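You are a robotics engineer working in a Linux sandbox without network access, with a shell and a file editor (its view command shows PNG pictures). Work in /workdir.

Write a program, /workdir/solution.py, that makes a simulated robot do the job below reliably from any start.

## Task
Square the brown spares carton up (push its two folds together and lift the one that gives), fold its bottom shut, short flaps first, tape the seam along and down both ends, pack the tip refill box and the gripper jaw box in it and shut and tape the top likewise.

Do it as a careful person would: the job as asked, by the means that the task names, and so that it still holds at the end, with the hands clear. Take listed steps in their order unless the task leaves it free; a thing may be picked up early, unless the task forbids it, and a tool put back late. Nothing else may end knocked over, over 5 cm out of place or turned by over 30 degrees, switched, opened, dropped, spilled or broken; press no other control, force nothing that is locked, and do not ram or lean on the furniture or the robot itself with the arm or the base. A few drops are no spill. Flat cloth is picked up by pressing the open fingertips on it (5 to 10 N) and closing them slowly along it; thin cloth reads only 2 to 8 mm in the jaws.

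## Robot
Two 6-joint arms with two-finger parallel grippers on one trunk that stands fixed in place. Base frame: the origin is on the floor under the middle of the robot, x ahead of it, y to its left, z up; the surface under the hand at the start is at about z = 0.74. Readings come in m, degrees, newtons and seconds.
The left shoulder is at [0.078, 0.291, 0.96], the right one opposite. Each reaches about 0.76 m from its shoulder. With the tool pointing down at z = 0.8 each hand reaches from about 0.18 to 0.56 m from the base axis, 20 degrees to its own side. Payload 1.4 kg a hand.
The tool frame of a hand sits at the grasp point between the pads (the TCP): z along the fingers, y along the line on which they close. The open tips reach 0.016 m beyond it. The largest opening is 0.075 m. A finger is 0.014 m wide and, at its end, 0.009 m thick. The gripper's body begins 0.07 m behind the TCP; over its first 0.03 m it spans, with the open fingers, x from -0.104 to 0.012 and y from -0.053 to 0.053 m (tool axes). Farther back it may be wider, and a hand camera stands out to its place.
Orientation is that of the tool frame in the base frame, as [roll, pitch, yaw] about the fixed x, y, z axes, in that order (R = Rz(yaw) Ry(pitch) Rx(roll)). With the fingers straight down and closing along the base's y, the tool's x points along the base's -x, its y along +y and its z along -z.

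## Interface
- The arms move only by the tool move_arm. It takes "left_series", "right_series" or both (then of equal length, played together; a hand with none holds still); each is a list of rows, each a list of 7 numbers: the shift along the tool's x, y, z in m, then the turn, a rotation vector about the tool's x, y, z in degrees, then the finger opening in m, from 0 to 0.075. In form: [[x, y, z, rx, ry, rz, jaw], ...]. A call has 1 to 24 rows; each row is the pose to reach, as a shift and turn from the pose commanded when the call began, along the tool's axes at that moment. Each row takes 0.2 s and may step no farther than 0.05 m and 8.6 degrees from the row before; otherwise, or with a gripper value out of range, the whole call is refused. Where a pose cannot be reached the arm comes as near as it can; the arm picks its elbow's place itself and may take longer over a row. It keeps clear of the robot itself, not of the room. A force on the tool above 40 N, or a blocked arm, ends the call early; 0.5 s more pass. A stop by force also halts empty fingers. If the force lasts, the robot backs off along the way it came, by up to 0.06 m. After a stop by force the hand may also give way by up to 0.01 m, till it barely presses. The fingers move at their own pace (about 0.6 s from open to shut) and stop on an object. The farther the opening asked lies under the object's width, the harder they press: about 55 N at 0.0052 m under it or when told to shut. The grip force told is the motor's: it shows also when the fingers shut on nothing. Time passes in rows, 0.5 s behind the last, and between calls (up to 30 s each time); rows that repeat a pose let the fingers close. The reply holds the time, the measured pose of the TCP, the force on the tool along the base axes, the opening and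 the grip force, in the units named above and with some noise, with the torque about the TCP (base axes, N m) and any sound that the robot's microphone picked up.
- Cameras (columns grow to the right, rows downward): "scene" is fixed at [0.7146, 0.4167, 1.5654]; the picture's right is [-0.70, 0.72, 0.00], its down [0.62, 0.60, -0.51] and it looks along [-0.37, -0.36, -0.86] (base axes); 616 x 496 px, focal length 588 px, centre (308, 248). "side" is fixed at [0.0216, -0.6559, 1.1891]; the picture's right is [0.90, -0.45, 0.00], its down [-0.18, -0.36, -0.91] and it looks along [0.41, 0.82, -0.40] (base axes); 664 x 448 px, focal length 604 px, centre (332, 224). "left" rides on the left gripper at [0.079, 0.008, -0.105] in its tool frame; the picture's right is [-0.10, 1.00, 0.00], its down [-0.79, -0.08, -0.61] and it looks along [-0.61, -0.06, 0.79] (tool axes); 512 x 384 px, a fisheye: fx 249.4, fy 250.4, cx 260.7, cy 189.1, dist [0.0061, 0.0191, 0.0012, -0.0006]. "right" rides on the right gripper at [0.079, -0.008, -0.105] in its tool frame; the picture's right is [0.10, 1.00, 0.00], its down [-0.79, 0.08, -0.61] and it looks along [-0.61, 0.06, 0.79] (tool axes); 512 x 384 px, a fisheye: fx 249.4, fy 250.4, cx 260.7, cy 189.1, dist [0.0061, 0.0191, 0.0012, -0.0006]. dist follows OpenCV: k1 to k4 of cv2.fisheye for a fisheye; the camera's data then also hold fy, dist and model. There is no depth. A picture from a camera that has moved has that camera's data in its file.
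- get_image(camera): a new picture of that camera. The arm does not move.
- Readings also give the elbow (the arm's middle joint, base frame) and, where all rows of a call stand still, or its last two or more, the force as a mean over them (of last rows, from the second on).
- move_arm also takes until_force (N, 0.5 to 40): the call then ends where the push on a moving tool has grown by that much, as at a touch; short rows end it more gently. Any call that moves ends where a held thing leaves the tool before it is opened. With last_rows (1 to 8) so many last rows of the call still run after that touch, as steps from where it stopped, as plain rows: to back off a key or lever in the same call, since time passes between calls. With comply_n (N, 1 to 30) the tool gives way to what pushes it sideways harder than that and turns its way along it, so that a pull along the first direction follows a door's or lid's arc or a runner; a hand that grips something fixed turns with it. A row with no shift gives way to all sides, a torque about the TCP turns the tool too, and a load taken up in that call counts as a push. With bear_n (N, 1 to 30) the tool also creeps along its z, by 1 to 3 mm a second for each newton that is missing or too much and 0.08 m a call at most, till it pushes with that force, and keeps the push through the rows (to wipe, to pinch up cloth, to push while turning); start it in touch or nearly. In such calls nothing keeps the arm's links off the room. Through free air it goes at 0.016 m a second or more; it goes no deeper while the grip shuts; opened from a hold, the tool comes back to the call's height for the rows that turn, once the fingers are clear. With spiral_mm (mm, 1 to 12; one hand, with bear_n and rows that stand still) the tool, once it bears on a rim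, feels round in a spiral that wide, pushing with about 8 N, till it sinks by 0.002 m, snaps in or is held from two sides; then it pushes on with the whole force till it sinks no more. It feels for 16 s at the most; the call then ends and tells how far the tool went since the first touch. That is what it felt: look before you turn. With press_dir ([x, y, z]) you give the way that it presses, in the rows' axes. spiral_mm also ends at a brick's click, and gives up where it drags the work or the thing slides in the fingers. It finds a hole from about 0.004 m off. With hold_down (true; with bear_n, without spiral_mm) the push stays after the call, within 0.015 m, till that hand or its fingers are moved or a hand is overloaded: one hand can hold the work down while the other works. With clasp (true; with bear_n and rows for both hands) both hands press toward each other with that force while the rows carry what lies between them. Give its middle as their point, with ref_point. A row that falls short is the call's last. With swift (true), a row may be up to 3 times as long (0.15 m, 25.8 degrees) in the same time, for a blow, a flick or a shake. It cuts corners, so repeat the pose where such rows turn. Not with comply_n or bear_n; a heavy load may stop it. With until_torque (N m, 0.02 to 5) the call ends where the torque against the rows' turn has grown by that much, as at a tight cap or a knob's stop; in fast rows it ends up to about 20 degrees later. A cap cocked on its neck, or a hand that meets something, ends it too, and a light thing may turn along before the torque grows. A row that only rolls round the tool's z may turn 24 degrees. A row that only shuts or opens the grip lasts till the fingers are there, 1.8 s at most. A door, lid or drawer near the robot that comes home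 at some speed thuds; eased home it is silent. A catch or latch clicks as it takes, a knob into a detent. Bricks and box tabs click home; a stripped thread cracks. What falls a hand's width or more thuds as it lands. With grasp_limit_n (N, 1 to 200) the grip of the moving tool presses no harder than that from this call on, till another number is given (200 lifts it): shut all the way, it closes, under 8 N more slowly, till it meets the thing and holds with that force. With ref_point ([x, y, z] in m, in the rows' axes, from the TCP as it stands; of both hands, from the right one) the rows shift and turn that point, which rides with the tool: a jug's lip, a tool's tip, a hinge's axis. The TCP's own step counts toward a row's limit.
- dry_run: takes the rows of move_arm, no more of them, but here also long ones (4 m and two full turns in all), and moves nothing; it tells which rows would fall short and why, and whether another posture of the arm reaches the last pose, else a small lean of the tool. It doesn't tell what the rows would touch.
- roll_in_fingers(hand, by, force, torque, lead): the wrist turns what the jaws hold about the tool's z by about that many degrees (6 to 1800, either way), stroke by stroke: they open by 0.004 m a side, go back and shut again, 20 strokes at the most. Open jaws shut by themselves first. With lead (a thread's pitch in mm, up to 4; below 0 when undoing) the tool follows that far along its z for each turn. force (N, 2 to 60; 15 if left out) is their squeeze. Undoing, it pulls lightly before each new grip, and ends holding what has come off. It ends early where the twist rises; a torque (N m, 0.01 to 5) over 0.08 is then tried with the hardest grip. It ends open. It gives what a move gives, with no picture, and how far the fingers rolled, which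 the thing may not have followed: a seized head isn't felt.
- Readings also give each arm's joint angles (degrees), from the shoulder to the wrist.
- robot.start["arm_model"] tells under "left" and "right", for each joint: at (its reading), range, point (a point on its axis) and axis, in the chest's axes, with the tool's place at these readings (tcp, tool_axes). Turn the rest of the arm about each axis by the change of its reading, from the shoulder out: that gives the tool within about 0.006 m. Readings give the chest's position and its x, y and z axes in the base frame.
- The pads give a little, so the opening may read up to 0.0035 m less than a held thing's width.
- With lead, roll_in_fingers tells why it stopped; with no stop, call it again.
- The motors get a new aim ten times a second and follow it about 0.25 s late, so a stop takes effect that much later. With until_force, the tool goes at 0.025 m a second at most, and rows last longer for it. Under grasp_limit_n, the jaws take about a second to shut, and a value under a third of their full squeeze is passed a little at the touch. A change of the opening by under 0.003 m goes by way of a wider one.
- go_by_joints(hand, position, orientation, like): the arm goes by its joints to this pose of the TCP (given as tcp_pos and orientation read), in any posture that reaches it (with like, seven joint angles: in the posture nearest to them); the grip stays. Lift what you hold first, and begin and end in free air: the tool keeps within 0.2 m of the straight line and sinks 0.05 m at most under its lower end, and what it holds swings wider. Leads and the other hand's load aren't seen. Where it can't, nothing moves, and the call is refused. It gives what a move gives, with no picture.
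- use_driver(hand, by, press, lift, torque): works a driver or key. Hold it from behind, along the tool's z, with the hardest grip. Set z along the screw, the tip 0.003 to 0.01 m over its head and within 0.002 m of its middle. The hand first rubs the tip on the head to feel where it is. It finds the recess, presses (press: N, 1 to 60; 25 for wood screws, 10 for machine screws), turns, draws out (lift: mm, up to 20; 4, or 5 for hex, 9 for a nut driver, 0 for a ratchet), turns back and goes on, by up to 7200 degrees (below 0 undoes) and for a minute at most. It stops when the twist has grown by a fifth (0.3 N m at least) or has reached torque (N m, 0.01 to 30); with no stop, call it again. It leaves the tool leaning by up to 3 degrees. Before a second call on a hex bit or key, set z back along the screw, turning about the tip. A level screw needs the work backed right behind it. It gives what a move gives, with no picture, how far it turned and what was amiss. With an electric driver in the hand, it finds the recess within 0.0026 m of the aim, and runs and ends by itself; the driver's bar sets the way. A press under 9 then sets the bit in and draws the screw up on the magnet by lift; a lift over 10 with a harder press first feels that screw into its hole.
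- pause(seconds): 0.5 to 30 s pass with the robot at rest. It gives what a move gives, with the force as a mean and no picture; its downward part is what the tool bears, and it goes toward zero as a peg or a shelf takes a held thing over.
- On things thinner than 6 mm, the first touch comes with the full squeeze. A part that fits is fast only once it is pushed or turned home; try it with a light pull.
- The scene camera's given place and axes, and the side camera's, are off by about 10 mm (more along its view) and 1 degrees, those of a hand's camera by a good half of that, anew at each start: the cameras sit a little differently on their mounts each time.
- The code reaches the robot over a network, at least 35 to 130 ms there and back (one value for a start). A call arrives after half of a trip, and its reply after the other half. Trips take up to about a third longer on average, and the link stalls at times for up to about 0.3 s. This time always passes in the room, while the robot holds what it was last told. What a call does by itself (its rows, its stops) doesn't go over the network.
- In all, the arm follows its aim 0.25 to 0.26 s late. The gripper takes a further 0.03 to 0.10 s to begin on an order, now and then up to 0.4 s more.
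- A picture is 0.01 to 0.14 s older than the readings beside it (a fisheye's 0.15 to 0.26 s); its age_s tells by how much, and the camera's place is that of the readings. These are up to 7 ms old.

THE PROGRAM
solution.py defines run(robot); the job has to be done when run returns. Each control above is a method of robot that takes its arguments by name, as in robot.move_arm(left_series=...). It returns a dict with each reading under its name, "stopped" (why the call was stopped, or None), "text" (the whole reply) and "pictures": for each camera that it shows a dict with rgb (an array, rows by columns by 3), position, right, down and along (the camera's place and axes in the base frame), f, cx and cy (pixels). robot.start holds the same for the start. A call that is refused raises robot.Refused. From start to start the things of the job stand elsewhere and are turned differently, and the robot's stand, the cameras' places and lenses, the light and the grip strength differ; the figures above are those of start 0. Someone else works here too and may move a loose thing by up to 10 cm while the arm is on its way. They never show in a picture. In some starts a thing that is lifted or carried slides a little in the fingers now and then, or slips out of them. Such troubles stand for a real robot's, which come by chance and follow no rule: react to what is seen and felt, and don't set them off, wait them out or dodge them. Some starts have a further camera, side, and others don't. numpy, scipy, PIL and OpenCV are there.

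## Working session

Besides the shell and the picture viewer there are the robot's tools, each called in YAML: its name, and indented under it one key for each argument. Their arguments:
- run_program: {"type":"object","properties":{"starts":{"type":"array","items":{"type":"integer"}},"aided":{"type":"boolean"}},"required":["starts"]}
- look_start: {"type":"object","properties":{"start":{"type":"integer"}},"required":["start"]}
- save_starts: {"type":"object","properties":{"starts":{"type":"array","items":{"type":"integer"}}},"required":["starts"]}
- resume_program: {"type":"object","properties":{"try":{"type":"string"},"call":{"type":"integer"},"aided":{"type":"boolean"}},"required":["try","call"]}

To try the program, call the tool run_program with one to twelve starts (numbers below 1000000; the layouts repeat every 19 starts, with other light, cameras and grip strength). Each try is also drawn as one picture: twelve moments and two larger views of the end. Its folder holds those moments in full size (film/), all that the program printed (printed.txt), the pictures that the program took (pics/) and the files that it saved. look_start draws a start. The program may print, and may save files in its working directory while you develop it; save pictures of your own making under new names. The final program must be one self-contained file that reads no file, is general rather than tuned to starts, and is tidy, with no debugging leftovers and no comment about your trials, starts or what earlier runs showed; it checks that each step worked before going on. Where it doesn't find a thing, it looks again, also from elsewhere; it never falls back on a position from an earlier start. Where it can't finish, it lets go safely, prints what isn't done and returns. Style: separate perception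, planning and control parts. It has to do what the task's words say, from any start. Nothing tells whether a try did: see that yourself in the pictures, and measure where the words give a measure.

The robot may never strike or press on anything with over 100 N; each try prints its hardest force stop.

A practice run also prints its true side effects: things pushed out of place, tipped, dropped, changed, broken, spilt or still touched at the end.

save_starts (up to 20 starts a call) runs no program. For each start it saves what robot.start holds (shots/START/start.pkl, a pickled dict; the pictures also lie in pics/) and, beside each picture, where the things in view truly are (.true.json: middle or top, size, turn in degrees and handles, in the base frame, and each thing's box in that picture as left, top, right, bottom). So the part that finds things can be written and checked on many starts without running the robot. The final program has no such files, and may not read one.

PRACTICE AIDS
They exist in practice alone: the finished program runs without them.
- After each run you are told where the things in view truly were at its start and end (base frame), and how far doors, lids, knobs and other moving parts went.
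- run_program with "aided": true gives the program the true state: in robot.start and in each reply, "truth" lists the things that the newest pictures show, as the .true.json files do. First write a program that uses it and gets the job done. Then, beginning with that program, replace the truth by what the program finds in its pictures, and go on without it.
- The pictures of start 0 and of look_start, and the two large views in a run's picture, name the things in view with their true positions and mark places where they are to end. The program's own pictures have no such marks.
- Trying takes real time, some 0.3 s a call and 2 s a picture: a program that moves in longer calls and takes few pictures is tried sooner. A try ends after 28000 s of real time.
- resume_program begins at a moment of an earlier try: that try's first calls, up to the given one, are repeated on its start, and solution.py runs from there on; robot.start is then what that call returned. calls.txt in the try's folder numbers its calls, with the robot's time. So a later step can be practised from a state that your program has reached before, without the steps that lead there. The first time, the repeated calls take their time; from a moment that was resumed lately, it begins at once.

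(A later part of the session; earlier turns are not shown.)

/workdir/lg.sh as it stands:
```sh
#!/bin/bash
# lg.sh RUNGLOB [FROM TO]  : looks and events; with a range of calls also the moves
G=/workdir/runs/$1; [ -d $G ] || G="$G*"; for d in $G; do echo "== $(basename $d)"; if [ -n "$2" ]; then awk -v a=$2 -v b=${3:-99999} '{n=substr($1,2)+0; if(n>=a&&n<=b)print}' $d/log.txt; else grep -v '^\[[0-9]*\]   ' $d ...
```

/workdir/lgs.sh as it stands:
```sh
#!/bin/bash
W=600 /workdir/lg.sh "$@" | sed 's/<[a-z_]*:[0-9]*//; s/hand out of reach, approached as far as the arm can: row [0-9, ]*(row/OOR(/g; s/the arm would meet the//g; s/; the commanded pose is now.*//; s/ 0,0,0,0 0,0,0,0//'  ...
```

run_program:
  starts: [51,52,53,54,55,56,57,58]
  aided: true

```text
start 51: the program ran to its end; ended at 1249 s after 697 calls; force stops 0; side effects: none; picture: runs/084_start51/film.png
truly, at the start (base frame, m): brown spares carton middle [0.38, 0.008, 0.742], turned -101.0 degrees; tip refill box middle [0.41, 0.324, 0.761], turned -34.0 degrees; brown spares carton inside top [0.336, 0.016, 0.813], turned -101.0 degrees; gripper jaw box middle [0.485, -0.34, 0.758], turned 105.0 degrees; brown spares carton back wall middle [0.352, -0.129, 0.751], turned to 178.0 degrees (shut 90.0, open 0.0); brown spares carton back bottom flap middle [0.268, -0.113, 0.751], turned to 0.0 degrees (shut 90.0, open 0.0); brown spares carton right bottom flap middle [0.265, -0.148, 0.744], turned to -0.0 degrees (shut 90.0, open 0.0); brown spares carton right wall middle [0.346, -0.164, 0.744], turned to 2.0 degrees (shut 90.0, open 0.0); brown spares carton back top flap middle [0.437, -0.146, 0.751], turned to 0.0 degrees (shut 90.0, open 0.0); brown spares carton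 front bottom flap middle [0.295, 0.025, 0.742], turned to 0.0 degrees (shut 90.0, open 0.0); brown spares carton right top flap middle [0.426, -0.18, 0.744], turned to -0.0 degrees (shut 90.0, open 0.0); brown spares carton left bottom flap middle [0.306, 0.058, 0.748], turned to 0.0 degrees (shut 90.0, open 0.0); brown spares carton left wall middle [0.387, 0.042, 0.748], turned to 2.0 degrees (shut 90.0, open 0.0); brown spares carton front top flap middle [0.465, -0.009, 0.742], turned to 0.0 degrees (shut 90.0, open 0.0); brown spares carton left top flap middle [0.468, 0.026, 0.748], turned to 0.0 degrees (shut 90.0, open 0.0); leaflet middle [0.676, -0.084, 0.873], turned -97.0 degrees
truly, at the end (base frame, m): brown spares carton middle [0.459, 0.017, 0.792], turned -36.0 degrees; tip refill box middle [0.374, -0.063, 0.768], turned -36.0 degrees; brown spares carton inside top [0.417, -0.041, 0.748], turned -36.0 degrees; gripper jaw box middle [0.422, -0.005, 0.765], turned -38.0 degrees; blue tape gun middle [0.28, -0.43, 0.769], turned -80.0 degrees; brown spares carton back top flap middle [0.399, -0.073, 0.843], turned to 90.3 degrees (shut 90.0, open 0.0); brown spares carton back wall middle [0.378, -0.101, 0.792], turned to 91.6 degrees (shut 90.0, open 0.0); brown spares carton right top flap middle [0.476, -0.084, 0.836], turned to 94.9 degrees (shut 90.0, open 0.0); brown spares carton left top flap middle [0.361, 0.0, 0.839], turned to 90.0 degrees (shut 90.0, open 0.0); brown spares carton left wall middle [0.332, 0.02, 0.792], turned to 88.4 degrees (shut 90.0, open 0.0); brown spares carton right wall middle [0.505, -0.105, 0.792], turned to 88.4 degrees (shut 90.0, open 0.0); brown spares carton front top flap middle [0.438, -0.012, 0.843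], turned to 90.3 degrees (shut 90.0, open 0.0); brown spares carton back bottom flap middle [0.399, -0.073, 0.742], turned to 90.0 degrees (shut 90.0, open 0.0); brown spares carton right bottom flap middle [0.476, -0.084, 0.745], turned to 89.7 degrees (shut 90.0, open 0.0); brown spares carton left bottom flap middle [0.361, 0.0, 0.745], turned to 89.7 degrees (shut 90.0, open 0.0); brown spares carton front bottom flap middle [0.438, -0.012, 0.742], turned to 90.0 degrees (shut 90.0, open 0.0)
truly, parts that move: brown spares carton back wall turns from 90 (shut) to 0 (open) degrees: 178 at the start, 45 to 178 on the way, 91.6 at the end; brown spares carton back bottom flap turns from 90 (shut) to 0 (open) degrees: 0 at the start, -0.7 to 90.5 on the way, 90 at the end; brown spares carton right bottom flap turns from 90 (shut) to 0 (open) degrees: -0 at the start, -0 to 160 on the way, 89.7 at the end; brown spares carton right wall turns from 90 (shut) to 0 (open) degrees: 2 at the start, 2 to 135 on the way, 88.4 at the end; brown spares carton back top flap turns from 90 (shut) to 0 (open) degrees: 0 at the start, -4 to 90.6 on the way, 90.3 at the end; brown spares carton front bottom flap turns from 90 (shut) to 0 (open) degrees: 0 at the start, 0 to 90.6 on the way, 90 at the end; brown spares carton right top flap turns from 90 (shut) to 0 (open) degrees: -0 at the start, -39 to 160 on the way, 94.9 at the end; brown spares carton left bottom flap turns from 90 (shut) to 0 (open) degrees: 0 at the start, 0 to 160 on the way, 89.7 at the end
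[358] tape [100. 100. 100.]
[453] INTERRUPTED confirm:90<approach:317 the carton has moved
[695] tape [100. 100. 100.]
The carton is packed, shut and taped.
[697] END 1249s cpu 191

start 52: the program ran to its end; ended at 1267 s after 708 calls; force stops 0; side effects: none; picture: runs/084_start52/film.png
truly, at the start (base frame, m): brown spares carton middle [0.472, 0.131, 0.742], turned -85.0 degrees; tip refill box middle [0.474, 0.351, 0.761], turned -91.0 degrees; brown spares carton inside top [0.427, 0.127, 0.813], turned -85.0 degrees; gripper jaw box middle [0.618, -0.192, 0.758], turned -130.0 degrees; blue tape gun middle [0.33, -0.279, 0.769], turned -82.0 degrees; brown spares carton right bottom flap middle [0.405, -0.05, 0.744], turned to -0.0 degrees (shut 90.0, open 0.0)
truly, at the end (base frame, m): brown spares carton middle [0.462, 0.033, 0.792], turned -32.0 degrees; tip refill box middle [0.385, -0.049, 0.768], turned -30.0 degrees; brown spares carton inside top [0.424, -0.028, 0.748], turned -32.0 degrees; gripper jaw box middle [0.425, 0.003, 0.765], turned -31.0 degrees; blue tape gun middle [0.329, -0.284, 0.769], turned -85.0 degrees; brown spares carton back top flap middle [0.408, -0.06, 0.843], turned to 90.0 degrees (shut 90.0, open 0.0); brown spares carton back wall middle [0.389, -0.09, 0.792], turned to 91.5 degrees (shut 90.0, open 0.0); brown spares carton right top flap middle [0.485, -0.067, 0.836], turned to 95.0 degrees (shut 90.0, open 0.0); brown spares carton left top flap middle [0.365, 0.01, 0.839], turned to 90.0 degrees (shut 90.0, open 0.0); brown spares carton left wall middle [0.335, 0.028, 0.792], turned to 88.5 degrees (shut 90.0, open 0.0); brown spares carton front top flap middle [0.443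, 0.003, 0.843], turned to 90.3 degrees (shut 90.0, open 0.0); brown spares carton right wall middle [0.516, -0.085, 0.792], turned to 88.5 degrees (shut 90.0, open 0.0); brown spares carton back bottom flap middle [0.408, -0.06, 0.742], turned to 90.0 degrees (shut 90.0, open 0.0); brown spares carton right bottom flap middle [0.485, -0.067, 0.745], turned to 89.7 degrees (shut 90.0, open 0.0); brown spares carton left bottom flap middle [0.365, 0.01, 0.745], turned to 89.7 degrees (shut 90.0, open 0.0); brown spares carton front bottom flap middle [0.443, 0.003, 0.742], turned to 90.0 degrees (shut 90.0, open 0.0)
truly, parts that move: brown spares carton right bottom flap turns from 90 (shut) to 0 (open) degrees: -0 at the start, -0 to 160.2 on the way, 89.7 at the end; brown spares carton left wall turns from 90 (shut) to 0 (open) degrees: 2 at the start, 2 to 135 on the way, 88.5 at the end; brown spares carton left bottom flap turns from 90 (shut) to 0 (open) degrees: 0 at the start, 0 to 160.1 on the way, 89.7 at the end; brown spares carton left top flap turns from 90 (shut) to 0 (open) degrees: 0 at the start, -46.1 to 133.6 on the way, 90 at the end; brown spares carton front bottom flap turns from 90 (shut) to 0 (open) degrees: 0 at the start, 0 to 90.6 on the way, 90 at the end; brown spares carton front top flap turns from 90 (shut) to 0 (open) degrees: 0 at the start, -1.8 to 90.4 on the way, 90.3 at the end; brown spares carton back wall turns from 90 (shut) to 0 (open) degrees: 178 at the start, 45 to 178 on the way, 91.5 at the end; brown spares carton back bottom flap turns from 90 (shut) to 0 (open) degrees: 0 at the start, -0.9 to 90.5 on the way, 90 at the end
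[352] tape [100. 100.  nan]
[357] tape [100. 100. 100.]
[701] tape [100. 100.  nan]
[706] tape [100. 100. 100.]
The carton is packed, shut and taped.
[708] END 1267s cpu 228

start 53: the program ran to its end; ended at 1231 s after 680 calls; force stops 0; side effects: none; picture: runs/084_start53/film.png
truly, at the start (base frame, m): brown spares carton middle [0.402, 0.006, 0.742], turned -119.0 degrees; tip refill box middle [0.595, 0.313, 0.761], turned 46.0 degrees; brown spares carton inside top [0.363, 0.028, 0.813], turned -119.0 degrees; gripper jaw box middle [0.467, -0.464, 0.758], turned -60.0 degrees; blue tape gun middle [0.28, -0.429, 0.769], turned -82.0 degrees; plunger middle [0.46, 0.816, 0.778], turned -90.0 degrees; brown spares carton right top flap middle [0.389, -0.187, 0.744], turned to -0.0 degrees (shut 90.0, open 0.0); brown spares carton right wall middle [0.316, -0.147, 0.744], turned to 2.0 degrees (shut 90.0, open 0.0); brown spares carton back top flap middle [0.409, -0.158, 0.751], turned to 0.0 degrees (shut 90.0, open 0.0); plunger middle [0.46, 0.862, 0.778], turned -90.0 degrees; clamp plate middle [0.355, 0.875, 0.759], turned -90.0 degrees; drive bar middle [0.285, 0.875, 0.761], turned -90.0 degrees; brown spares carton back wall middle [0.334, -0.116, 0.751], turned to 178.0 degrees (shut 90.0, open 0.0); plate rest middle [0.32, 0.875, 0.748], turned -90.0 degrees; brown spares carton right bottom flap middle [0.245, -0.107, 0.744], turned to -0.0 degrees (shut 90.0, open 0.0); plunger block middle [0.46, 0.885, 0.757], turned -90.0 degrees
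truly, at the end (base frame, m): brown spares carton middle [0.472, 0.034, 0.792], turned -32.0 degrees; tip refill box middle [0.39, -0.051, 0.768], turned -31.0 degrees; brown spares carton inside top [0.434, -0.027, 0.748], turned -32.0 degrees; gripper jaw box middle [0.434, 0.011, 0.765], turned 149.0 degrees; blue tape gun middle [0.305, -0.43, 0.769], turned -80.0 degrees; brown spares carton back top flap middle [0.418, -0.059, 0.843], turned to 90.3 degrees (shut 90.0, open 0.0); brown spares carton back wall middle [0.399, -0.09, 0.792], turned to 91.5 degrees (shut 90.0, open 0.0); brown spares carton right top flap middle [0.496, -0.066, 0.836], turned to 95.4 degrees (shut 90.0, open 0.0); brown spares carton left top flap middle [0.375, 0.01, 0.839], turned to 90.0 degrees (shut 90.0, open 0.0); brown spares carton left wall middle [0.345, 0.028, 0.792], turned to 88.5 degrees (shut 90.0, open 0.0); brown spares carton front top flap middle [0.453, 0.004, 0.843], turned to 90.3 degrees (shut 90.0, open 0.0); brown spares carton back bottom flap middle [0.418, -0.059, 0.742], turned to 90.0 degrees (shut 90.0, open 0.0); brown spares carton right wall middle [0.527, -0.084, 0.792], turned to 88.5 degrees (shut 90.0, open 0.0); brown spares carton left bottom flap middle [0.375, 0.01, 0.745], turned to 89.7 degrees (shut 90.0, open 0.0); brown spares carton front bottom flap middle [0.453, 0.004, 0.742], turned to 90.0 degrees (shut 90.0, open 0.0)
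truly, parts that move: brown spares carton right top flap turns from 90 (shut) to 0 (open) degrees: -0 at the start, -39.8 to 160.6 on the way, 95.4 at the end; brown spares carton right wall turns from 90 (shut) to 0 (open) degrees: 2 at the start, 2 to 135 on the way, 88.5 at the end; brown spares carton back top flap turns from 90 (shut) to 0 (open) degrees: 0 at the start, 0 to 90.6 on the way, 90.3 at the end; brown spares carton back wall turns from 90 (shut) to 0 (open) degrees: 178 at the start, 45 to 178 on the way, 91.5 at the end; brown spares carton right bottom flap turns from 90 (shut) to 0 (open) degrees: -0 at the start, -0 to 160.9 on the way, 89.7 at the end; brown spares carton left bottom flap turns from 90 (shut) to 0 (open) degrees: 0 at the start, 0 to 159.9 on the way, 89.7 at the end; brown spares carton front bottom flap turns from 90 (shut) to 0 (open) degrees: 0 at the start, -0.5 to 90.7 on the way, 90 at the end; brown spares carton left wall turns from 90 (shut) to 0 (open) degrees: 2 at the start, 2 to 135 on the way, 88.5 at the end
[333] tape [100. 100. 100.]
[678] tape [100. 100. 100.]
The carton is packed, shut and taped.
[680] END 1231s cpu 237

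start 54: the program ran to its end; ended at 1337 s after 722 calls; force stops 0; side effects: none; picture: runs/084_start54/film.png
truly, at the start (base frame, m): brown spares carton middle [0.405, 0.023, 0.742], turned -82.0 degrees; tip refill box middle [0.435, 0.225, 0.761], turned 155.0 degrees; brown spares carton inside top [0.361, 0.017, 0.814], turned -82.0 degrees; gripper jaw box middle [0.622, -0.292, 0.758], turned 169.0 degrees; blue tape gun middle [0.38, -0.379, 0.769], turned -82.0 degrees; brown spares carton back bottom flap middle [0.338, -0.127, 0.75], turned to 0.0 degrees (shut 90.0, open 0.0); brown spares carton right wall middle [0.429, -0.151, 0.744], turned to 2.0 degrees (shut 90.0, open 0.0); brown spares carton back wall middle [0.424, -0.116, 0.75], turned to 178.0 degrees (shut 90.0, open 0.0)
truly, at the end (base frame, m): brown spares carton middle [0.45, 0.025, 0.792], turned -32.0 degrees; tip refill box middle [0.372, -0.062, 0.768], turned 148.0 degrees; brown spares carton inside top [0.412, -0.035, 0.748], turned -32.0 degrees; gripper jaw box middle [0.414, -0.009, 0.765], turned -33.0 degrees; blue tape gun middle [0.383, -0.379, 0.769], turned -80.0 degrees; brown spares carton back top flap middle [0.396, -0.068, 0.843], turned to 90.2 degrees (shut 90.0, open 0.0); brown spares carton back wall middle [0.377, -0.098, 0.792], turned to 91.6 degrees (shut 90.0, open 0.0); brown spares carton right top flap middle [0.473, -0.075, 0.836], turned to 95.4 degrees (shut 90.0, open 0.0); brown spares carton left top flap middle [0.354, 0.002, 0.839], turned to 90.0 degrees (shut 90.0, open 0.0); brown spares carton left wall middle [0.323, 0.021, 0.792], turned to 88.5 degrees (shut 90.0, open 0.0); brown spares carton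 front top flap middle [0.431, -0.005, 0.843], turned to 90.3 degrees (shut 90.0, open 0.0); brown spares carton right wall middle [0.504, -0.094, 0.792], turned to 88.5 degrees (shut 90.0, open 0.0); brown spares carton back bottom flap middle [0.396, -0.068, 0.742], turned to 90.0 degrees (shut 90.0, open 0.0); brown spares carton left bottom flap middle [0.354, 0.002, 0.745], turned to 89.7 degrees (shut 90.0, open 0.0); brown spares carton front bottom flap middle [0.431, -0.005, 0.742], turned to 90.0 degrees (shut 90.0, open 0.0)
truly, parts that move: brown spares carton back bottom flap turns from 90 (shut) to 0 (open) degrees: 0 at the start, -1.1 to 90.5 on the way, 90 at the end; brown spares carton right wall turns from 90 (shut) to 0 (open) degrees: 2 at the start, 2 to 135 on the way, 88.5 at the end; brown spares carton back wall turns from 90 (shut) to 0 (open) degrees: 178 at the start, 45 to 178 on the way, 91.6 at the end; brown spares carton left wall turns from 90 (shut) to 0 (open) degrees: 2 at the start, 2 to 135 on the way, 88.5 at the end; brown spares carton left bottom flap turns from 90 (shut) to 0 (open) degrees: 0 at the start, 0 to 160 on the way, 89.7 at the end; brown spares carton left top flap turns from 90 (shut) to 0 (open) degrees: 0 at the start, -40.9 to 133.5 on the way, 90 at the end; brown spares carton front bottom flap turns from 90 (shut) to 0 (open) degrees: 0 at the start, -1.2 to 90.5 on the way, 90 at the end; brown spares carton front top flap turns from 90 (shut) to 0 (open) degrees: 0 at the start, -1.3 to 90.4 on the way, 90.3 at the end
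[370] tape [100. 100. 100.]
[526] INTERRUPTED confirm:90<grip:154 the gripper jaw box has moved
[720] tape [100. 100. 100.]
The carton is packed, shut and taped.
[722] END 1337s cpu 264

start 55: the program ran to its end; ended at 1332 s after 762 calls; force stops 0; side effects: none; picture: runs/084_start55/film.png
truly, at the start (base frame, m): brown spares carton middle [0.353, 0.042, 0.742], turned -84.0 degrees; tip refill box middle [0.336, 0.296, 0.761], turned -126.0 degrees; brown spares carton inside top [0.309, 0.037, 0.813], turned -84.0 degrees; gripper jaw box middle [0.613, -0.287, 0.758], turned -9.0 degrees; blue tape gun middle [0.33, -0.379, 0.769], turned -82.0 degrees; brown spares carton right bottom flap middle [0.291, -0.141, 0.744], turned to -0.0 degrees (shut 90.0, open 0.0); brown spares carton right wall middle [0.373, -0.132, 0.744], turned to 2.0 degrees (shut 90.0, open 0.0); brown spares carton back bottom flap middle [0.283, -0.107, 0.751], turned to 0.0 degrees (shut 90.0, open 0.0); brown spares carton back wall middle [0.369, -0.097, 0.751], turned to 178.0 degrees (shut 90.0, open 0.0)
truly, at the end (base frame, m): brown spares carton middle [0.458, 0.016, 0.792], turned -33.0 degrees; tip refill box middle [0.375, -0.065, 0.768], turned 147.0 degrees; brown spares carton inside top [0.419, -0.044, 0.748], turned -33.0 degrees; gripper jaw box middle [0.421, -0.017, 0.765], turned 148.0 degrees; blue tape gun middle [0.329, -0.382, 0.769], turned -84.0 degrees; brown spares carton back top flap middle [0.402, -0.076, 0.843], turned to 90.2 degrees (shut 90.0, open 0.0); brown spares carton back wall middle [0.382, -0.106, 0.792], turned to 91.5 degrees (shut 90.0, open 0.0); brown spares carton right top flap middle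 [0.479, -0.085, 0.836], turned to 95.4 degrees (shut 90.0, open 0.0); brown spares carton left top flap middle [0.361, -0.005, 0.839], turned to 90.0 degrees (shut 90.0, open 0.0); brown spares carton left wall middle [0.331, 0.013, 0.792], turned to 88.5 degrees (shut 90.0, open 0.0); brown spares carton front top flap middle [0.438, -0.014, 0.843], turned to 90.3 degrees (shut 90.0, open 0.0); brown spares carton right wall middle [0.509, -0.104, 0.792], turned to 88.5 degrees (shut 90.0, open 0.0); brown spares carton back bottom flap middle [0.402, -0.076, 0.742], turned to 90.0 degrees (shut 90.0, open 0.0); brown spares carton left bottom flap middle [0.361, -0.005, 0.745], turned to 89.7 degrees (shut 90.0, open 0.0); brown spares carton front bottom flap middle [0.438, -0.014, 0.742], turned to 90.0 degrees (shut 90.0, open 0.0)
truly, parts that move: brown spares carton right bottom flap turns from 90 (shut) to 0 (open) degrees: -0 at the start, -0 to 160.6 on the way, 89.7 at the end; brown spares carton right wall turns from 90 (shut) to 0 (open) degrees: 2 at the start, 2 to 135 on the way, 88.5 at the end; brown spares carton back bottom flap turns from 90 (shut) to 0 (open) degrees: 0 at the start, -1.1 to 90.5 on the way, 90 at the end; brown spares carton back wall turns from 90 (shut) to 0 (open) degrees: 178 at the start, 45 to 178 on the way, 91.5 at the end; brown spares carton left wall turns from 90 (shut) to 0 (open) degrees: 2 at the start, 2 to 135 on the way, 88.5 at the end; brown spares carton left bottom flap turns from 90 (shut) to 0 (open) degrees: 0 at the start, 0 to 160 on the way, 89.7 at the end; brown spares carton left top flap turns from 90 (shut) to 0 (open) degrees: 0 at the start, -45.4 to 133.5 on the way, 90 at the end; brown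 spares carton front bottom flap turns from 90 (shut) to 0 (open) degrees: 0 at the start, -0.6 to 90.5 on the way, 90 at the end
[114] INTERRUPTED grip:158<pick:166 the fingers met the gripper jaw box
[403] tape [100. 100. 100.]
[760] tape [100. 100. 100.]
The carton is packed, shut and taped.
[762] END 1332s cpu 243

start 56: the program ran to its end; ended at 1428 s after 811 calls; force stops 0; side effects: none; picture: runs/084_start56/film.png
truly, at the start (base frame, m): brown spares carton middle [0.398, -0.006, 0.742], turned -100.0 degrees; tip refill box middle [0.478, 0.353, 0.761], turned 61.0 degrees; brown spares carton inside top [0.354, 0.002, 0.814], turned -100.0 degrees; gripper jaw box middle [0.51, -0.376, 0.758], turned -88.0 degrees; brown spares carton left bottom flap middle [0.323, 0.043, 0.749], turned to 0.0 degrees (shut 90.0, open 0.0); brown spares carton front bottom flap middle [0.313, 0.009, 0.742], turned to 0.0 degrees (shut 90.0, open 0.0); brown spares carton left wall middle [0.404, 0.029, 0.749], turned to 2.0 degrees (shut 90.0, open 0.0); blue tape gun middle [0.33, -0.329, 0.769], turned -82.0 degrees; brown spares carton left top flap middle [0.486, 0.015, 0.749], turned to 0.0 degrees (shut 90.0, open 0.0); brown spares carton front top flap middle [0.484, -0.02, 0.742], turned to 0.0 degrees (shut 90.0, open 0.0); brown spares carton back bottom flap middle [0.29, -0.129, 0.75], turned to 0.0 degrees (shut 90.0, open 0.0); brown spares carton back wall middle [0.375, -0.144, 0.75], turned to 178.0 degrees (shut 90.0, open 0.0); brown spares carton right bottom flap middle [0.287, -0.164, 0.744], turned to -0.0 degrees (shut 90.0, open 0.0); brown spares carton right wall middle [0.369, -0.178, 0.744], turned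 to 2.0 degrees (shut 90.0, open 0.0); brown spares carton back top flap middle [0.46, -0.158, 0.75], turned to 0.0 degrees (shut 90.0, open 0.0); leaflet middle [0.65, -0.005, 0.873], turned -99.0 degrees
truly, at the end (base frame, m): brown spares carton middle [0.452, 0.009, 0.792], turned -37.0 degrees; tip refill box middle [0.367, -0.07, 0.768], turned -37.0 degrees; brown spares carton inside top [0.409, -0.048, 0.748], turned -37.0 degrees; gripper jaw box middle [0.413, -0.013, 0.765], turned 144.0 degrees; blue tape gun middle [0.332, -0.329, 0.769], turned -80.0 degrees; brown spares carton back top flap middle [0.39, -0.079, 0.843], turned to 90.1 degrees (shut 90.0, open 0.0); brown spares carton back wall middle [0.368, -0.107, 0.792], turned to 91.5 degrees (shut 90.0, open 0.0); brown spares carton right top flap middle [0.467, -0.093, 0.836], turned to 94.7 degrees (shut 90.0, open 0.0); brown spares carton left top flap middle [0.354, -0.005, 0.839], turned to 90.0 degrees (shut 90.0, open 0.0); brown spares carton right wall middle [0.495, -0.114, 0.792], turned to 88.5 degrees (shut 90.0, open 0.0); brown spares carton left wall middle [0.325, 0.016, 0.792], turned to 88.5 degrees (shut 90.0, open 0.0); brown spares carton front top flap middle [0.431, -0.019, 0.843], turned to 90.3 degrees (shut 90.0, open 0.0); brown spares carton back bottom flap middle [0.39, -0.079, 0.742], turned to 90.0 degrees (shut 90.0, open 0.0); brown spares carton left bottom flap middle [0.354, -0.005, 0.745], turned to 89.7 degrees (shut 90.0, open 0.0); brown spares carton front bottom flap middle [0.431, -0.019, 0.742], turned to 90.0 degrees (shut 90.0, open 0.0)
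truly, parts that move: brown spares carton left bottom flap turns from 90 (shut) to 0 (open) degrees: 0 at the start, 0 to 160.1 on the way, 89.7 at the end; brown spares carton front bottom flap turns from 90 (shut) to 0 (open) degrees: 0 at the start, 0 to 90.5 on the way, 90 at the end; brown spares carton left wall turns from 90 (shut) to 0 (open) degrees: 2 at the start, 2 to 135 on the way, 88.5 at the end; brown spares carton left top flap turns from 90 (shut) to 0 (open) degrees: 0 at the start, -40.5 to 133.6 on the way, 90 at the end; brown spares carton front top flap turns from 90 (shut) to 0 (open) degrees: 0 at the start, -2.4 to 90.4 on the way, 90.3 at the end; brown spares carton back bottom flap turns from 90 (shut) to 0 (open) degrees: 0 at the start, -1.7 to 90.5 on the way, 90 at the end; brown spares carton back wall turns from 90 (shut) to 0 (open) degrees: 178 at the start, 45 to 178 on the way, 91.5 at the end; brown spares carton right bottom flap turns from 90 (shut) to 0 (open) degrees: -0 at the start, -0 to 160.1 on the way, 89.7 at the end
[356] tape [100.  nan 100.]
[361] tape [100. 100. 100.]
[713] tape [100.  38. 100.]
[718] tape [100.  41. 100.]
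[723] tape [100.  41. 100.]
[723] INTERRUPTED check_tape:723<close_end:526 the tape did not take everywhere
[809] tape [100. 100. 100.]
The carton is packed, shut and taped.
[811] END 1428s cpu 215

start 57: the program ran to its end; ended at 1292 s after 717 calls; force stops 0; side effects: none; picture: runs/084_start57/film.png
truly, at the start (base frame, m): brown spares carton middle [0.37, 0.056, 0.742], turned -118.0 degrees; tip refill box middle [0.371, 0.332, 0.761], turned 128.0 degrees; brown spares carton inside top [0.331, 0.076, 0.814], turned -118.0 degrees; gripper jaw box middle [0.51, -0.242, 0.758], turned 130.0 degrees; blue tape gun middle [0.33, -0.329, 0.769], turned -82.0 degrees; brown spares carton right top flap middle [0.362, -0.137, 0.744], turned to -0.0 degrees (shut 90.0, open 0.0); brown spares carton right wall middle [0.289, -0.099, 0.744], turned to 2.0 degrees (shut 90.0, open 0.0); brown spares carton back top flap middle [0.382, -0.108, 0.75], turned to 0.0 degrees (shut 90.0, open 0.0); brown spares carton back wall middle [0.305, -0.068, 0.75], turned to 178.0 degrees (shut 90.0, open 0.0); brown spares carton right bottom flap middle [0.216, -0.061, 0.744], turned to -0.0 degrees (shut 90.0, open 0.0); plunger middle [0.51, 0.916, 0.778], turned -90.0 degrees
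truly, at the end (base frame, m): brown spares carton middle [0.458, 0.027, 0.792], turned -34.0 degrees; tip refill box middle [0.375, -0.055, 0.768], turned 147.0 degrees; brown spares carton inside top [0.418, -0.033, 0.748], turned -34.0 degrees; gripper jaw box middle [0.42, -0.004, 0.765], turned -34.0 degrees; blue tape gun middle [0.333, -0.333, 0.769], turned -81.0 degrees; brown spares carton back top flap middle [0.4, -0.065, 0.843], turned to 90.3 degrees (shut 90.0, open 0.0); brown spares carton back wall middle [0.38, -0.094, 0.792], turned to 91.5 degrees (shut 90.0, open 0.0); brown spares carton right top flap middle [0.478, -0.074, 0.836], turned to 95.3 degrees (shut 90.0, open 0.0); brown spares carton left top flap middle [0.36, 0.007, 0.839], turned to 90.0 degrees (shut 90.0, open 0.0); brown spares carton left wall middle [0.33, 0.026, 0.792], turned to 88.5 degrees (shut 90.0, open 0.0); brown spares carton right wall middle [0.508, -0.093, 0.792], turned to 88.5 degrees (shut 90.0, open 0.0); brown spares carton front top flap middle [0.438, -0.003, 0.843], turned to 90.3 degrees (shut 90.0, open 0.0); brown spares carton back bottom flap middle [0.4, -0.065, 0.742], turned to 90.0 degrees (shut 90.0, open 0.0); brown spares carton right bottom flap middle [0.478, -0.074, 0.745], turned to 89.7 degrees (shut 90.0, open 0.0); brown spares carton left bottom flap middle [0.36, 0.007, 0.745], turned to 89.7 degrees (shut 90.0, open 0.0)
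truly, parts that move: brown spares carton right top flap turns from 90 (shut) to 0 (open) degrees: -0 at the start, -40.8 to 160.3 on the way, 95.3 at the end; brown spares carton right wall turns from 90 (shut) to 0 (open) degrees: 2 at the start, 2 to 135 on the way, 88.5 at the end; brown spares carton back top flap turns from 90 (shut) to 0 (open) degrees: 0 at the start, -0.1 to 90.6 on the way, 90.3 at the end; brown spares carton back wall turns from 90 (shut) to 0 (open) degrees: 178 at the start, 45 to 178 on the way, 91.5 at the end; brown spares carton right bottom flap turns from 90 (shut) to 0 (open) degrees: -0 at the start, -0 to 159.7 on the way, 89.7 at the end; brown spares carton left bottom flap turns from 90 (shut) to 0 (open) degrees: 0 at the start, 0 to 160.5 on the way, 89.7 at the end; brown spares carton left wall turns from 90 (shut) to 0 (open) degrees: 2 at the start, 2 to 135 on the way, 88.5 at the end; brown spares carton front bottom flap turns from 90 (shut) to 0 (open) degrees: 0 at the start, -0.7 to 90.5 on the way, 90.2 at the end
[375] tape [100. 100. 100.]
[534] INTERRUPTED confirm:90<grip:154 the gripper jaw box has moved
[715] tape [100. 100. 100.]
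The carton is packed, shut and taped.
[717] END 1292s cpu 200

start 58: the program ran to its end; ended at 1206 s after 686 calls; force stops 0; side effects: none; picture: runs/084_start58/film.png
truly, at the start (base frame, m): brown spares carton middle [0.455, 0.088, 0.742], turned -106.0 degrees; tip refill box middle [0.516, 0.347, 0.761], turned 1.0 degrees; brown spares carton inside top [0.412, 0.1, 0.813], turned -106.0 degrees; gripper jaw box middle [0.578, -0.242, 0.758], turned -132.0 degrees; blue tape gun middle [0.38, -0.329, 0.769], turned -82.0 degrees; brown spares carton right wall middle [0.407, -0.081, 0.744], turned to 2.0 degrees (shut 90.0, open 0.0); brown spares carton right bottom flap middle [0.328, -0.058, 0.744], turned to -0.0 degrees (shut 90.0, open 0.0); brown spares carton right top flap middle [0.486, -0.103, 0.744], turned to -0.0 degrees (shut 90.0, open 0.0); brown spares carton back wall middle [0.417, -0.047, 0.751], turned to 178.0 degrees (shut 90.0, open 0.0); brown spares carton back bottom flap middle [0.334, -0.023, 0.751], turned to 0.0 degrees (shut 90.0, open 0.0)
truly, at the end (base frame, m): brown spares carton middle [0.471, 0.033, 0.792], turned -34.0 degrees; tip refill box middle [0.384, -0.046, 0.768], turned -33.0 degrees; brown spares carton inside top [0.431, -0.027, 0.748], turned -34.0 degrees; gripper jaw box middle [0.434, 0.001, 0.765], turned -32.0 degrees; blue tape gun middle [0.377, -0.333, 0.769], turned -84.0 degrees; brown spares carton back top flap middle [0.414, -0.059, 0.843], turned to 90.2 degrees (shut 90.0, open 0.0); brown spares carton back wall middle [0.394, -0.088, 0.792], turned to 91.5 degrees (shut 90.0, open 0.0); brown spares carton right top flap middle [0.491, -0.068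, 0.836], turned to 95.3 degrees (shut 90.0, open 0.0); brown spares carton left top flap middle [0.373, 0.012, 0.839], turned to 90.0 degrees (shut 90.0, open 0.0); brown spares carton left wall middle [0.343, 0.031, 0.792], turned to 88.5 degrees (shut 90.0, open 0.0); brown spares carton right wall middle [0.521, -0.087, 0.792], turned to 88.5 degrees (shut 90.0, open 0.0); brown spares carton front top flap middle [0.451, 0.003, 0.843], turned to 90.3 degrees (shut 90.0, open 0.0); brown spares carton back bottom flap middle [0.414, -0.059, 0.742], turned to 90.0 degrees (shut 90.0, open 0.0); brown spares carton left bottom flap middle [0.373, 0.012, 0.745], turned to 89.7 degrees (shut 90.0, open 0.0); brown spares carton front bottom flap middle [0.451, 0.003, 0.742], turned to 90.0 degrees (shut 90.0, open 0.0)
truly, parts that move: brown spares carton right wall turns from 90 (shut) to 0 (open) degrees: 2 at the start, 2 to 135 on the way, 88.5 at the end; brown spares carton right bottom flap turns from 90 (shut) to 0 (open) degrees: -0 at the start, -0 to 160.2 on the way, 89.8 at the end; brown spares carton right top flap turns from 90 (shut) to 0 (open) degrees: -0 at the start, -40.8 to 160.5 on the way, 95.3 at the end; brown spares carton back wall turns from 90 (shut) to 0 (open) degrees: 178 at the start, 45 to 178 on the way, 91.5 at the end; brown spares carton back bottom flap turns from 90 (shut) to 0 (open) degrees: 0 at the start, -1.5 to 90.5 on the way, 90 at the end; brown spares carton left bottom flap turns from 90 (shut) to 0 (open) degrees: 0 at the start, 0 to 160.1 on the way, 89.7 at the end; brown spares carton front bottom flap turns from 90 (shut) to 0 (open) degrees: 0 at the start, -1.5 to 90.5 on the way, 90 at the end; brown spares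 carton left wall turns from 90 (shut) to 0 (open) degrees: 2 at the start, 2 to 135 on the way, 88.5 at the end
[329] tape [100. 100. 100.]
[684] tape [100. 100. 100.]
The carton is packed, shut and taped.
[686] END 1206s cpu 233
```

```bash
cd /workdir; C=170 ./lgs.sh 084_start56 665 725; cat t/unroll.py; ls runs/084_start56/pics | tail -30 | tr '\n' ' '
```

```text
== 084_start56
[665] approach:315 l e[0 1 -4] w69 F[0 0 1] | [417 -42 792] y-36 r-0 p0 w92 51,97,51,88
[666] approach:316 l e[0 0 -4] w69 F[-2 2 -1] 
[667] approach:316 l e[-1 2 -2] w69 F[0 2 -1] 
[668] approach:316 l e[-1 2 -1] w69 F[0 0 0] 
[671] L67 confirm:84 carton seen 0s [415 -43 795] y-37 up1.0 w92 51,97,51,83 90,97,90,97 err [-2 0 2] 0.2 truew92 51,95,51,88 90,90,90,90
[672] hold_flaps:652 l e[-4 4 -5] w37 F[-1 1 19] | [417 -42 792] y-36 r-0 p0 w92 90,95,90,91
[675] L68 confirm:84 carton seen 1s [413 -42 795] y-36 up1.0 w91 90,97,90,83 90,97,90,97 err [-4 1 2] 0.1 truew92 90,95,90,92 90,90,90,90
[676] start_strip:661 r e[-1 -1 0] w22 F[0 0 -3] | [417 -42 792] y-36 r-0 p-0 w92 90,95,90,92
[677] start_strip:662 r e[4 -1 1] w22 F[6 -4 -5] heard: rip 
[678] start_strip:663 r e[4 -2 1] w22 F[4 -4 -6] heard: rip 
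[679] start_strip:666 r e[-6 1 -14] w22 F[2 0 2] | [417 -42 792] y-36 r-0 p-0 w92 91,95,90,92
[680] start_strip:669 l e[-3 3 -3] w37 F[-3 3 8] heard: snap 
[681] start_strip:670 l e[2 0 -2] w37 F[2 -1 0] | [417 -42 792] y-36 r-0 p-0 w92 90,95,90,90
[682] start_strip:671 l e[-2 0 -1] w0 F[-3 1 0] 
[684] run_strip:676 r e[-4 2 -5] w22 F[0 -2 3] heard: rip, rip, rip 
[685] run_strip:677 l e[-1 0 -2] w0 F[0 0 1] 
[686] run_strip:678 l e[-1 2 -10] w0 F[0 1 14] 
[687] end_strip:683 r e[3 -4 -4] w22 F[-4 3 -4] heard: rip 
[688] end_strip:686 r e[2 -3 -5] w22 F[-5 3 -1] heard: rip 
[689] end_strip:689 r e[1 -1 -1] w22 F[-3 3 -4] 
[690] end_strip:689 r e[1 -1 1] w22 F[-1 3 -4] heard: snap 
[691] end_strip:693 r e[0 -1 -1] w22 F[1 -2 -4] 
[692] end_strip:694 l e[-2 1 -7] w0 F[3 -1 0] 
[694] end_strip:695 l e[-3 1 -3] w0 F[0 -1 0] 
[695] end_strip:696 r e[2 -2 -3] w22 F[-1 -1 -5] 
[697] go:147 r e[-6 0 -4] w22 F[0 -1 -3] 
[698] put:190 r e[-6 0 -2] w22 F[0 -1 -3] 
[699] put:191 r e[-3 1 -3] w22 F[-1 0 -4] 
[700] put:191 r e[2 2 -1] w22 F[-2 0 -4] 
[701] put:191 r e[0 1 0] w22 F[-1 0 -4] 
[702] put:192 r e[-2 0 -1] w22 F[0 1 -2] 
[703] release:182 r e[-2 1 -2] w22 F[-1 1 3] 
[704] release:183 r e[-1 -2 -2] w47 F[0 0 0] 
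[705] leave:199 r e[5 0 2] w47 F[-1 0 0] 
[708] L69 find:71 tape gun seen 107/113 s2.8 1s [318 -477 769] y3 err [-2 -4 0] 0.2
[709] view:60 l e[-3 3 -5] w0 F[0 1 0] 
[710] view:60 r e[-4 0 0] w47 F[-3 0 0] 
[713] L70 find:71 carton seen 2s [418 -44 795] y-36 up1.0 w91 90,97,90,83 90,97,90,97 err [1 -1 3] 0.3 truew92 90,95,90,90 90,97,90,90
[713] tape [100. 38. 100.]
[714] view:60 l e[0 -1 0] w0 F[2 -1 1] 
[715] view:60 r e[0 -1 -4] w47 F[2 0 1] 
[718] L71 find:71 carton seen 1s [416 -44 795] y-37 up1.0 w92 90,97,90,83 90,97,90,97 err [0 -1 3] 0.4 truew92 90,95,90,90 90,97,90,90
[718] tape [100. 41. 100.]
[719] view:60 l e[1 -2 0] w0 F[1 -2 0] 
[720] view:60 r e[-1 0 -2] w47 F[2 -1 0] 
[723] L72 find:71 carton seen 1s [416 -44 795] y-37 up1.0 w92 90,97,90,83 90,97,90,97 err [-1 -1 3] 0.4 truew92 90,95,90,90 90,97,90,90
[723] tape [100. 41. 100.]
[723] INTERRUPTED check_tape:723 the tape did not take everywhere
[725] back_off:260 l e[1 -1 -1] w0 F[2 -2 1] r e[-1 0 -3] w47 F[3 0 0] 
exec(open('/workdir/t/env.py').read())
def unroll(D):
  C=D['thing']; r=fit(D['P'],[C],[ON_TABLE],D['others']); C=r.things[0]; rim=C.rim()
  s=np.arange(-0.2,0.2,0.0005); a=np.arange(-0.05,0.05,0.0005); S,A=np.meshgrid(s,a); sh=A*cos(C.angles['wall'])
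  W=apply(rim,np.stack([np.clip(S,-0.109,0.109)+sh,A,BOARD-np.maximum(abs(S)-0.109,0)],-1).reshape(-1,3))
  N=np.where((abs(S)>0.109).reshape(-1,1),np.sign(S).reshape(-1,1)*rim[:3,0],Z); best=np.zeros(S.shape); out=np.zeros((*S.shape,3))
  for p,T in zip(D['P'],r.cameras):
    p.T=T; q=(in_view(p,W,C.solids())*(unit(p.T[:3,3]-W)*N).sum(1)).reshape(S.shape); q=q.mean(0,keepdims=True)*(q>0)
    im=sample(p.rgb,p.project(W).reshape(*S.shape,2))*1.2; out=np.where((q>best)[...,None],im,out); best=np.maximum(best,q)
  return np.clip(out,0,255).astype(np.uint8)
ims=[]
for a in sys.argv[1:]:
  for d in sorted(glob.glob(f'/workdir/runs/{a}*')):
    L=open(d+'/log.txt').read().split('\n')
    for i,l in enumerate(L):
      if re.match(r'\[\d+\] tape \[',l) and not(i+1<len(L) and any(re.match(r'\[\d+\] tape \[',x) for x in L[i+1:i+5])):
        n=int(re.search(r' L(\d+) ',L[i-1]).group(1)); im=cv2.resize(unroll(look(d.split('/')[-1],n)),(520,130),interpolation=cv2.INTER_AREA); cv2.putText(im,d.split('/')[-1]+f' L{n}',(3,12),0,0.45,(0,255,255),1); ims.append(im)
while len(ims)%3 and len(ims)>3: ims.append(ims[0]*0)
Image.fromarray(np.vstack([np.hstack(ims[i:i+3]) for i in range(0,len(ims),3)])).save('/workdir/tmp/a.png')
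786_right.json 786_right.png 795_right.json 795_right.png 800_scene.json 800_scene.png 801_left.json 801_left.png 802_left.json 802_left.png 803_right.json 803_right.png 805_scene.json 805_scene.png 806_left.json 806_left.png 807_right.json 807_right.png 838_scene.json 838_scene.png 839_right.json 839_right.png 840_right.json 840_right.png 843_scene.json 843_scene.png 844_left.json 844_left.png 845_right.json 845_right.png 
```

```bash
cd /workdir; export OMP_NUM_THREADS=1; for d in runs/08[34]*; do echo -n "$d: "; grep snap $d/log.txt | sed -E 's/^\[([0-9]+)\] +([a-z_]+:[0-9]+).*heard:(.*)\|?.*/\1 \2/' | tr '\n' ';'; echo; done; python3 t/unroll.py 084; grep -n -i "snap\|rip" runs/084_start56/calls.txt | head
```

```text
runs/083_start43: 342 tape:672;668 tape:672;
runs/083_start44: 327 tape:672;651 tape:672;
runs/083_start45: 368 tape:672;691 tape:672;
runs/083_start46: 356 tape:672;726 tape:672;
runs/083_start47: 369 tape:672;714 tape:672;
runs/083_start48: 323 tape:672;642 tape:672;
runs/083_start49: 336 tape:672;689 tape:672;
runs/083_start50: 335 tape:672;662 tape:672;
runs/084_start51: 336 end_strip:689;672 end_strip:689;
runs/084_start52: 328 end_strip:689;678 end_strip:689;
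runs/084_start53: 310 end_strip:689;656 end_strip:689;
runs/084_start54: 348 end_strip:689;699 end_strip:689;
runs/084_start55: 379 end_strip:689;737 end_strip:689;
runs/084_start56: 333 end_strip:689;680 start_strip:669;690 end_strip:689;787 end_strip:689;
runs/084_start57: 352 end_strip:689;693 end_strip:689;
runs/084_start58: 305 end_strip:689;661 end_strip:689;
```

View /workdir/tmp/a.png

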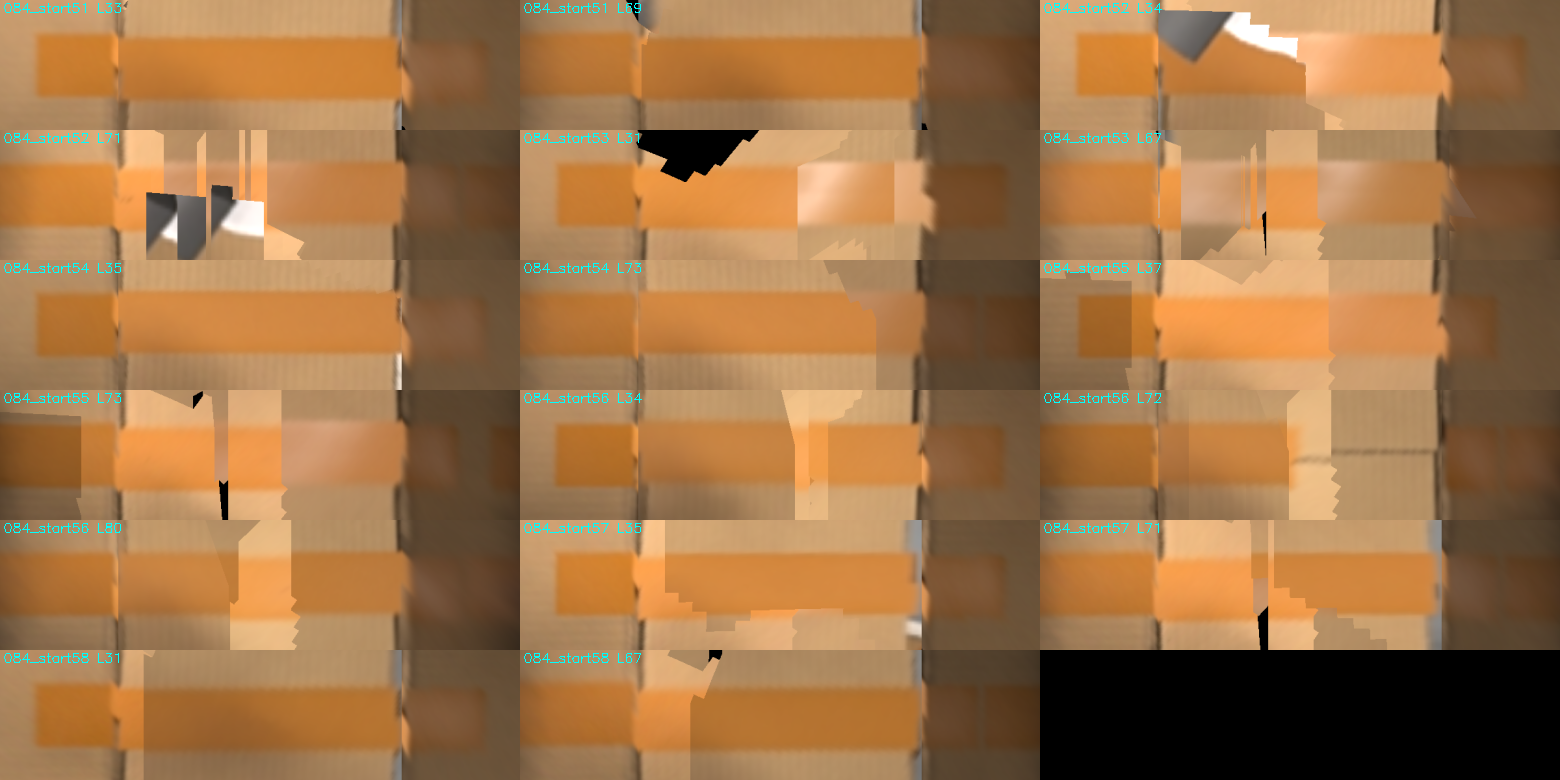

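```bash
cd /workdir; for d in runs/084*; do echo "$d"; grep -E "start_strip:(663|666|669)|run_strip:676|grasp [0-9]" $d/log.txt | grep -v "pack:" | cut -d'|' -f1 | sed -E 's/<tape:[0-9]+//; s/ +/ /g; s/start_strip|run_strip|measure_grasp//; s/heard: //; s/w[0-9]+ //' | tr '\n' ' ' | cut -c1-620; echo; done; grep -A3 -B3 "^67[89]\|^ *679" runs/084_start56/calls.txt | cut -c1-200 | head -20
```

```text
runs/084_start51
[310] L29 :175 grasp 17/24 [-1.2 -0.9 1. 0.1 0.5 -0.2] [324] :663 r e[ 3 -2 -2] F[ 5 -4 -6] rip  [325] :666 r e[-5 2 -9] F[2 0 4] rip, rip  [326] :669 l e[-5 2 0] F[-4 2 5]  [330] :676 r e[-3 3 -5] F[1 0 5] rip, rip  [647] L65 :175 grasp 11/24 [0. 0. 0. 0. 0. 0.] [660] :663 r e[2 0 1] F[ 4 -4 -5] rip  [661] :666 r e[ -5 1 -11] F[3 0 2] rip, rip  [662] :669 l e[-2 6 -2] F[-2 3 8]  [666] :676 r e[-5 2 -8] F[ 0 -1 3] rip, rip  

runs/084_start52
[301] L29 :175 grasp 26/26 [-2.2 -0.3 2.3 0.1 0.3 -0.3] [316] :663 r e[ 5 -3 -5] F[ 4 -3 -6] rip  [317] :666 r e[ -3 1 -13] F[3 0 2] rip, rip  [318] :669 l e[-6 0 -1] F[-3 2 9]  [322] :676 r e[-3 3 -4] F[1 0 3] rip, rip  [652] L66 :175 grasp 24/25 [-0. -0.6 -1.1 0.2 1.5 -0.2] [666] :663 r e[ 4 -1 -1] F[ 5 -3 -6] rip  [667] :666 r e[ -6 1 -15] F[3 0 3] rip, rip  [668] :669 l e[-7 0 -3] F[-3 1 8]  [672] :676 r e[-4 3 -5] F[ 0 -2 2] rip, rip  

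runs/084_start53
[284] L27 :175 grasp 17/26 [ 1.4 -1.1 -3. 0. 2. -0.5] [298] :663 r e[ 5 -2 -7] F[ 5 -3 -6] rip  [299] :666 r e[ -3 1 -10] F[2 0 3] rip, rip  [300] :669 l e[-8 1 -1] F[-3 2 7]  [304] :676 r e[-3 3 -5] F[1 0 4] rip, rip  [633] L63 :175 grasp 21/26 [ 0.6 -0.5 -3.9 -0. 1.1 -0.3] [644] :663 r e[ 4 -1 -1] F[ 6 -3 -5] rip  [645] :666 r e[ -5 2 -12] F[2 0 3] rip, rip  [646] :669 l e[-1 6 -4] F[-3 3 8]  [650] :676 r e[-3 3 -5] F[ 0 -2 3] rip, rip  

runs/084_start54
[322] L31 :175 grasp 19/26 [ 1.8 -0.5 2.7 0.1 2.4 -0.1] [336] :663 r e[ 5 -1 -5] F[ 5 -2 -5] rip  [337] :666 r e[ -2 1 -10] F[3 0 5] rip, rip  [338] :669 l e[-6 -1 -2] F[-2 1 7]  [342] :676 r e[-3 2 -6] F[0 0 4] rip, rip  [672] L69 :175 grasp 10/27 [0. 0. 0. 0. 0. 0.] [687] :663 r e[ 2 1 -4] F[ 6 -2 -5] rip  [688] :666 r e[ -2 0 -10] F[ 2 -1 3] rip, rip  [689] :669 l e[-5 2 -4] F[-3 1 8]  [693] :676 r e[-1 -1 -9] F[ 1 -2 2] rip, rip  

runs/084_start55
[352] L33 :175 grasp 18/24 [ 1.3 -0.3 0.9 0.3 2.5 -0.3] [367] :663 r e[ 6 -5 -3] F[ 5 -4 -6] rip  [368] :666 r e[ -3 1 -12] F[ 3 -1 4] rip, rip  [369] :669 l e[-6 5 -2] F[-3 2 7]  [373] :676 r e[-1 1 -4] F[2 0 3] rip, rip, rip  [712] L69 :175 grasp 15/24 [ 2. -0.2 -0.4 -0. 1. -0.2] [725] :663 r e[ 7 -3 0] F[ 5 -4 -6] rip  [726] :666 r e[ -2 1 -13] F[4 0 2] rip, rip  [727] :669 l e[-4 5 -4] F[-2 2 8]  [731] :676 r e[-2 1 -5] F[ 1 -1 3] rip, rip, rip  

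runs/084_start56
[307] L29 :175 grasp 11/24 [0. 0. 0. 0. 0. 0.] [321] :663 r e[ 5 -4 -2] F[ 5 -5 -5] rip  [322] :666 r e[-2 1 -7] F[ 2 -1 2] rip, rip  [323] :669 l e[-6 3 -2] F[-3 2 7]  [327] :676 r e[-2 2 -3] F[ 0 -1 2] rip, rip  [663] L66 :175 grasp 10/26 [0. 0. 0. 0. 0. 0.] [678] :663 r e[ 4 -2 1] F[ 4 -4 -6] rip  [679] :666 r e[ -6 1 -14] F[2 0 2]  [680] :669 l e[-3 3 -3] F[-3 3 8] snap  [684] :676 r e[-4 2 -5] F[ 0 -2 3] rip, rip, rip  [760] L76 :175 grasp 9/25 [0. 0. 0. 0. 0. 0.] [775] :663 r e[ 4 -2 2] F[ 5 -4 -6] rip  [776] :666 r e[ -7 1 -13] F[2 0 3] rip, rip  [777] :669 l e[-12 13 -3] F[-5 4 11]  [781] :676 r e[-4 2 -4

runs/084_start57
[325] L31 :175 grasp 24/24 [ 1.3 -1. 0.8 0.1 0.7 -0.5] [340] :663 r e[ 8 -6 -4] F[ 5 -3 -6] rip  [341] :666 r e[ -6 3 -14] F[3 0 4] rip, rip  [342] :669 l e[-3 8 -2] F[-3 2 6]  [346] :676 r e[-3 2 -4] F[1 0 4] rip, rip  [667] L67 :175 grasp 20/24 [ 2.1 -1. -0.2 0.2 0.9 -0.5] [681] :663 r e[ 8 -3 1] F[ 5 -4 -6] rip  [682] :666 r e[ -6 1 -16] F[ 2 -1 2] rip, rip  [683] :669 l e[-5 4 -4] F[-3 3 7]  [687] :676 r e[-3 1 -3] F[ 0 -2 3] rip, rip  

runs/084_start58
[282] L27 :175 grasp 25/27 [ 1.2 -1. 3.8 0.2 1.4 -0.5] [293] :663 r e[ 6 -3 -3] F[ 5 -4 -6] rip  [294] :666 r e[ -2 -1 -12] F[2 0 3] rip, rip  [295] :669 l e[-4 3 -2] F[-2 4 6] rip  [299] :676 r e[-5 2 -4] F[1 0 4] rip, rip  [638] L63 :175 grasp 18/28 [-0.1 -1.5 -0.1 0.2 2.2 -0.8] [649] :663 r e[ 5 -2 0] F[ 5 -4 -6] rip  [650] :666 r e[ -5 1 -14] F[ 2 -1 2] rip, rip, rip  [651] :669 l e[-4 2 -4] F[-2 1 7]  [655] :676 r e[-3 3 -4] F[ 1 -2 3] rip, rip, rip  

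675 1188.7 s get_image
676 1191.7 s move_arm
677 1194.1 s move_arm
678 1195.7 s move_arm
679 1199.8 s move_arm
680 1201.2 s move_arm
681 1202.9 s move_arm
682 1208.0 s move_arm
```

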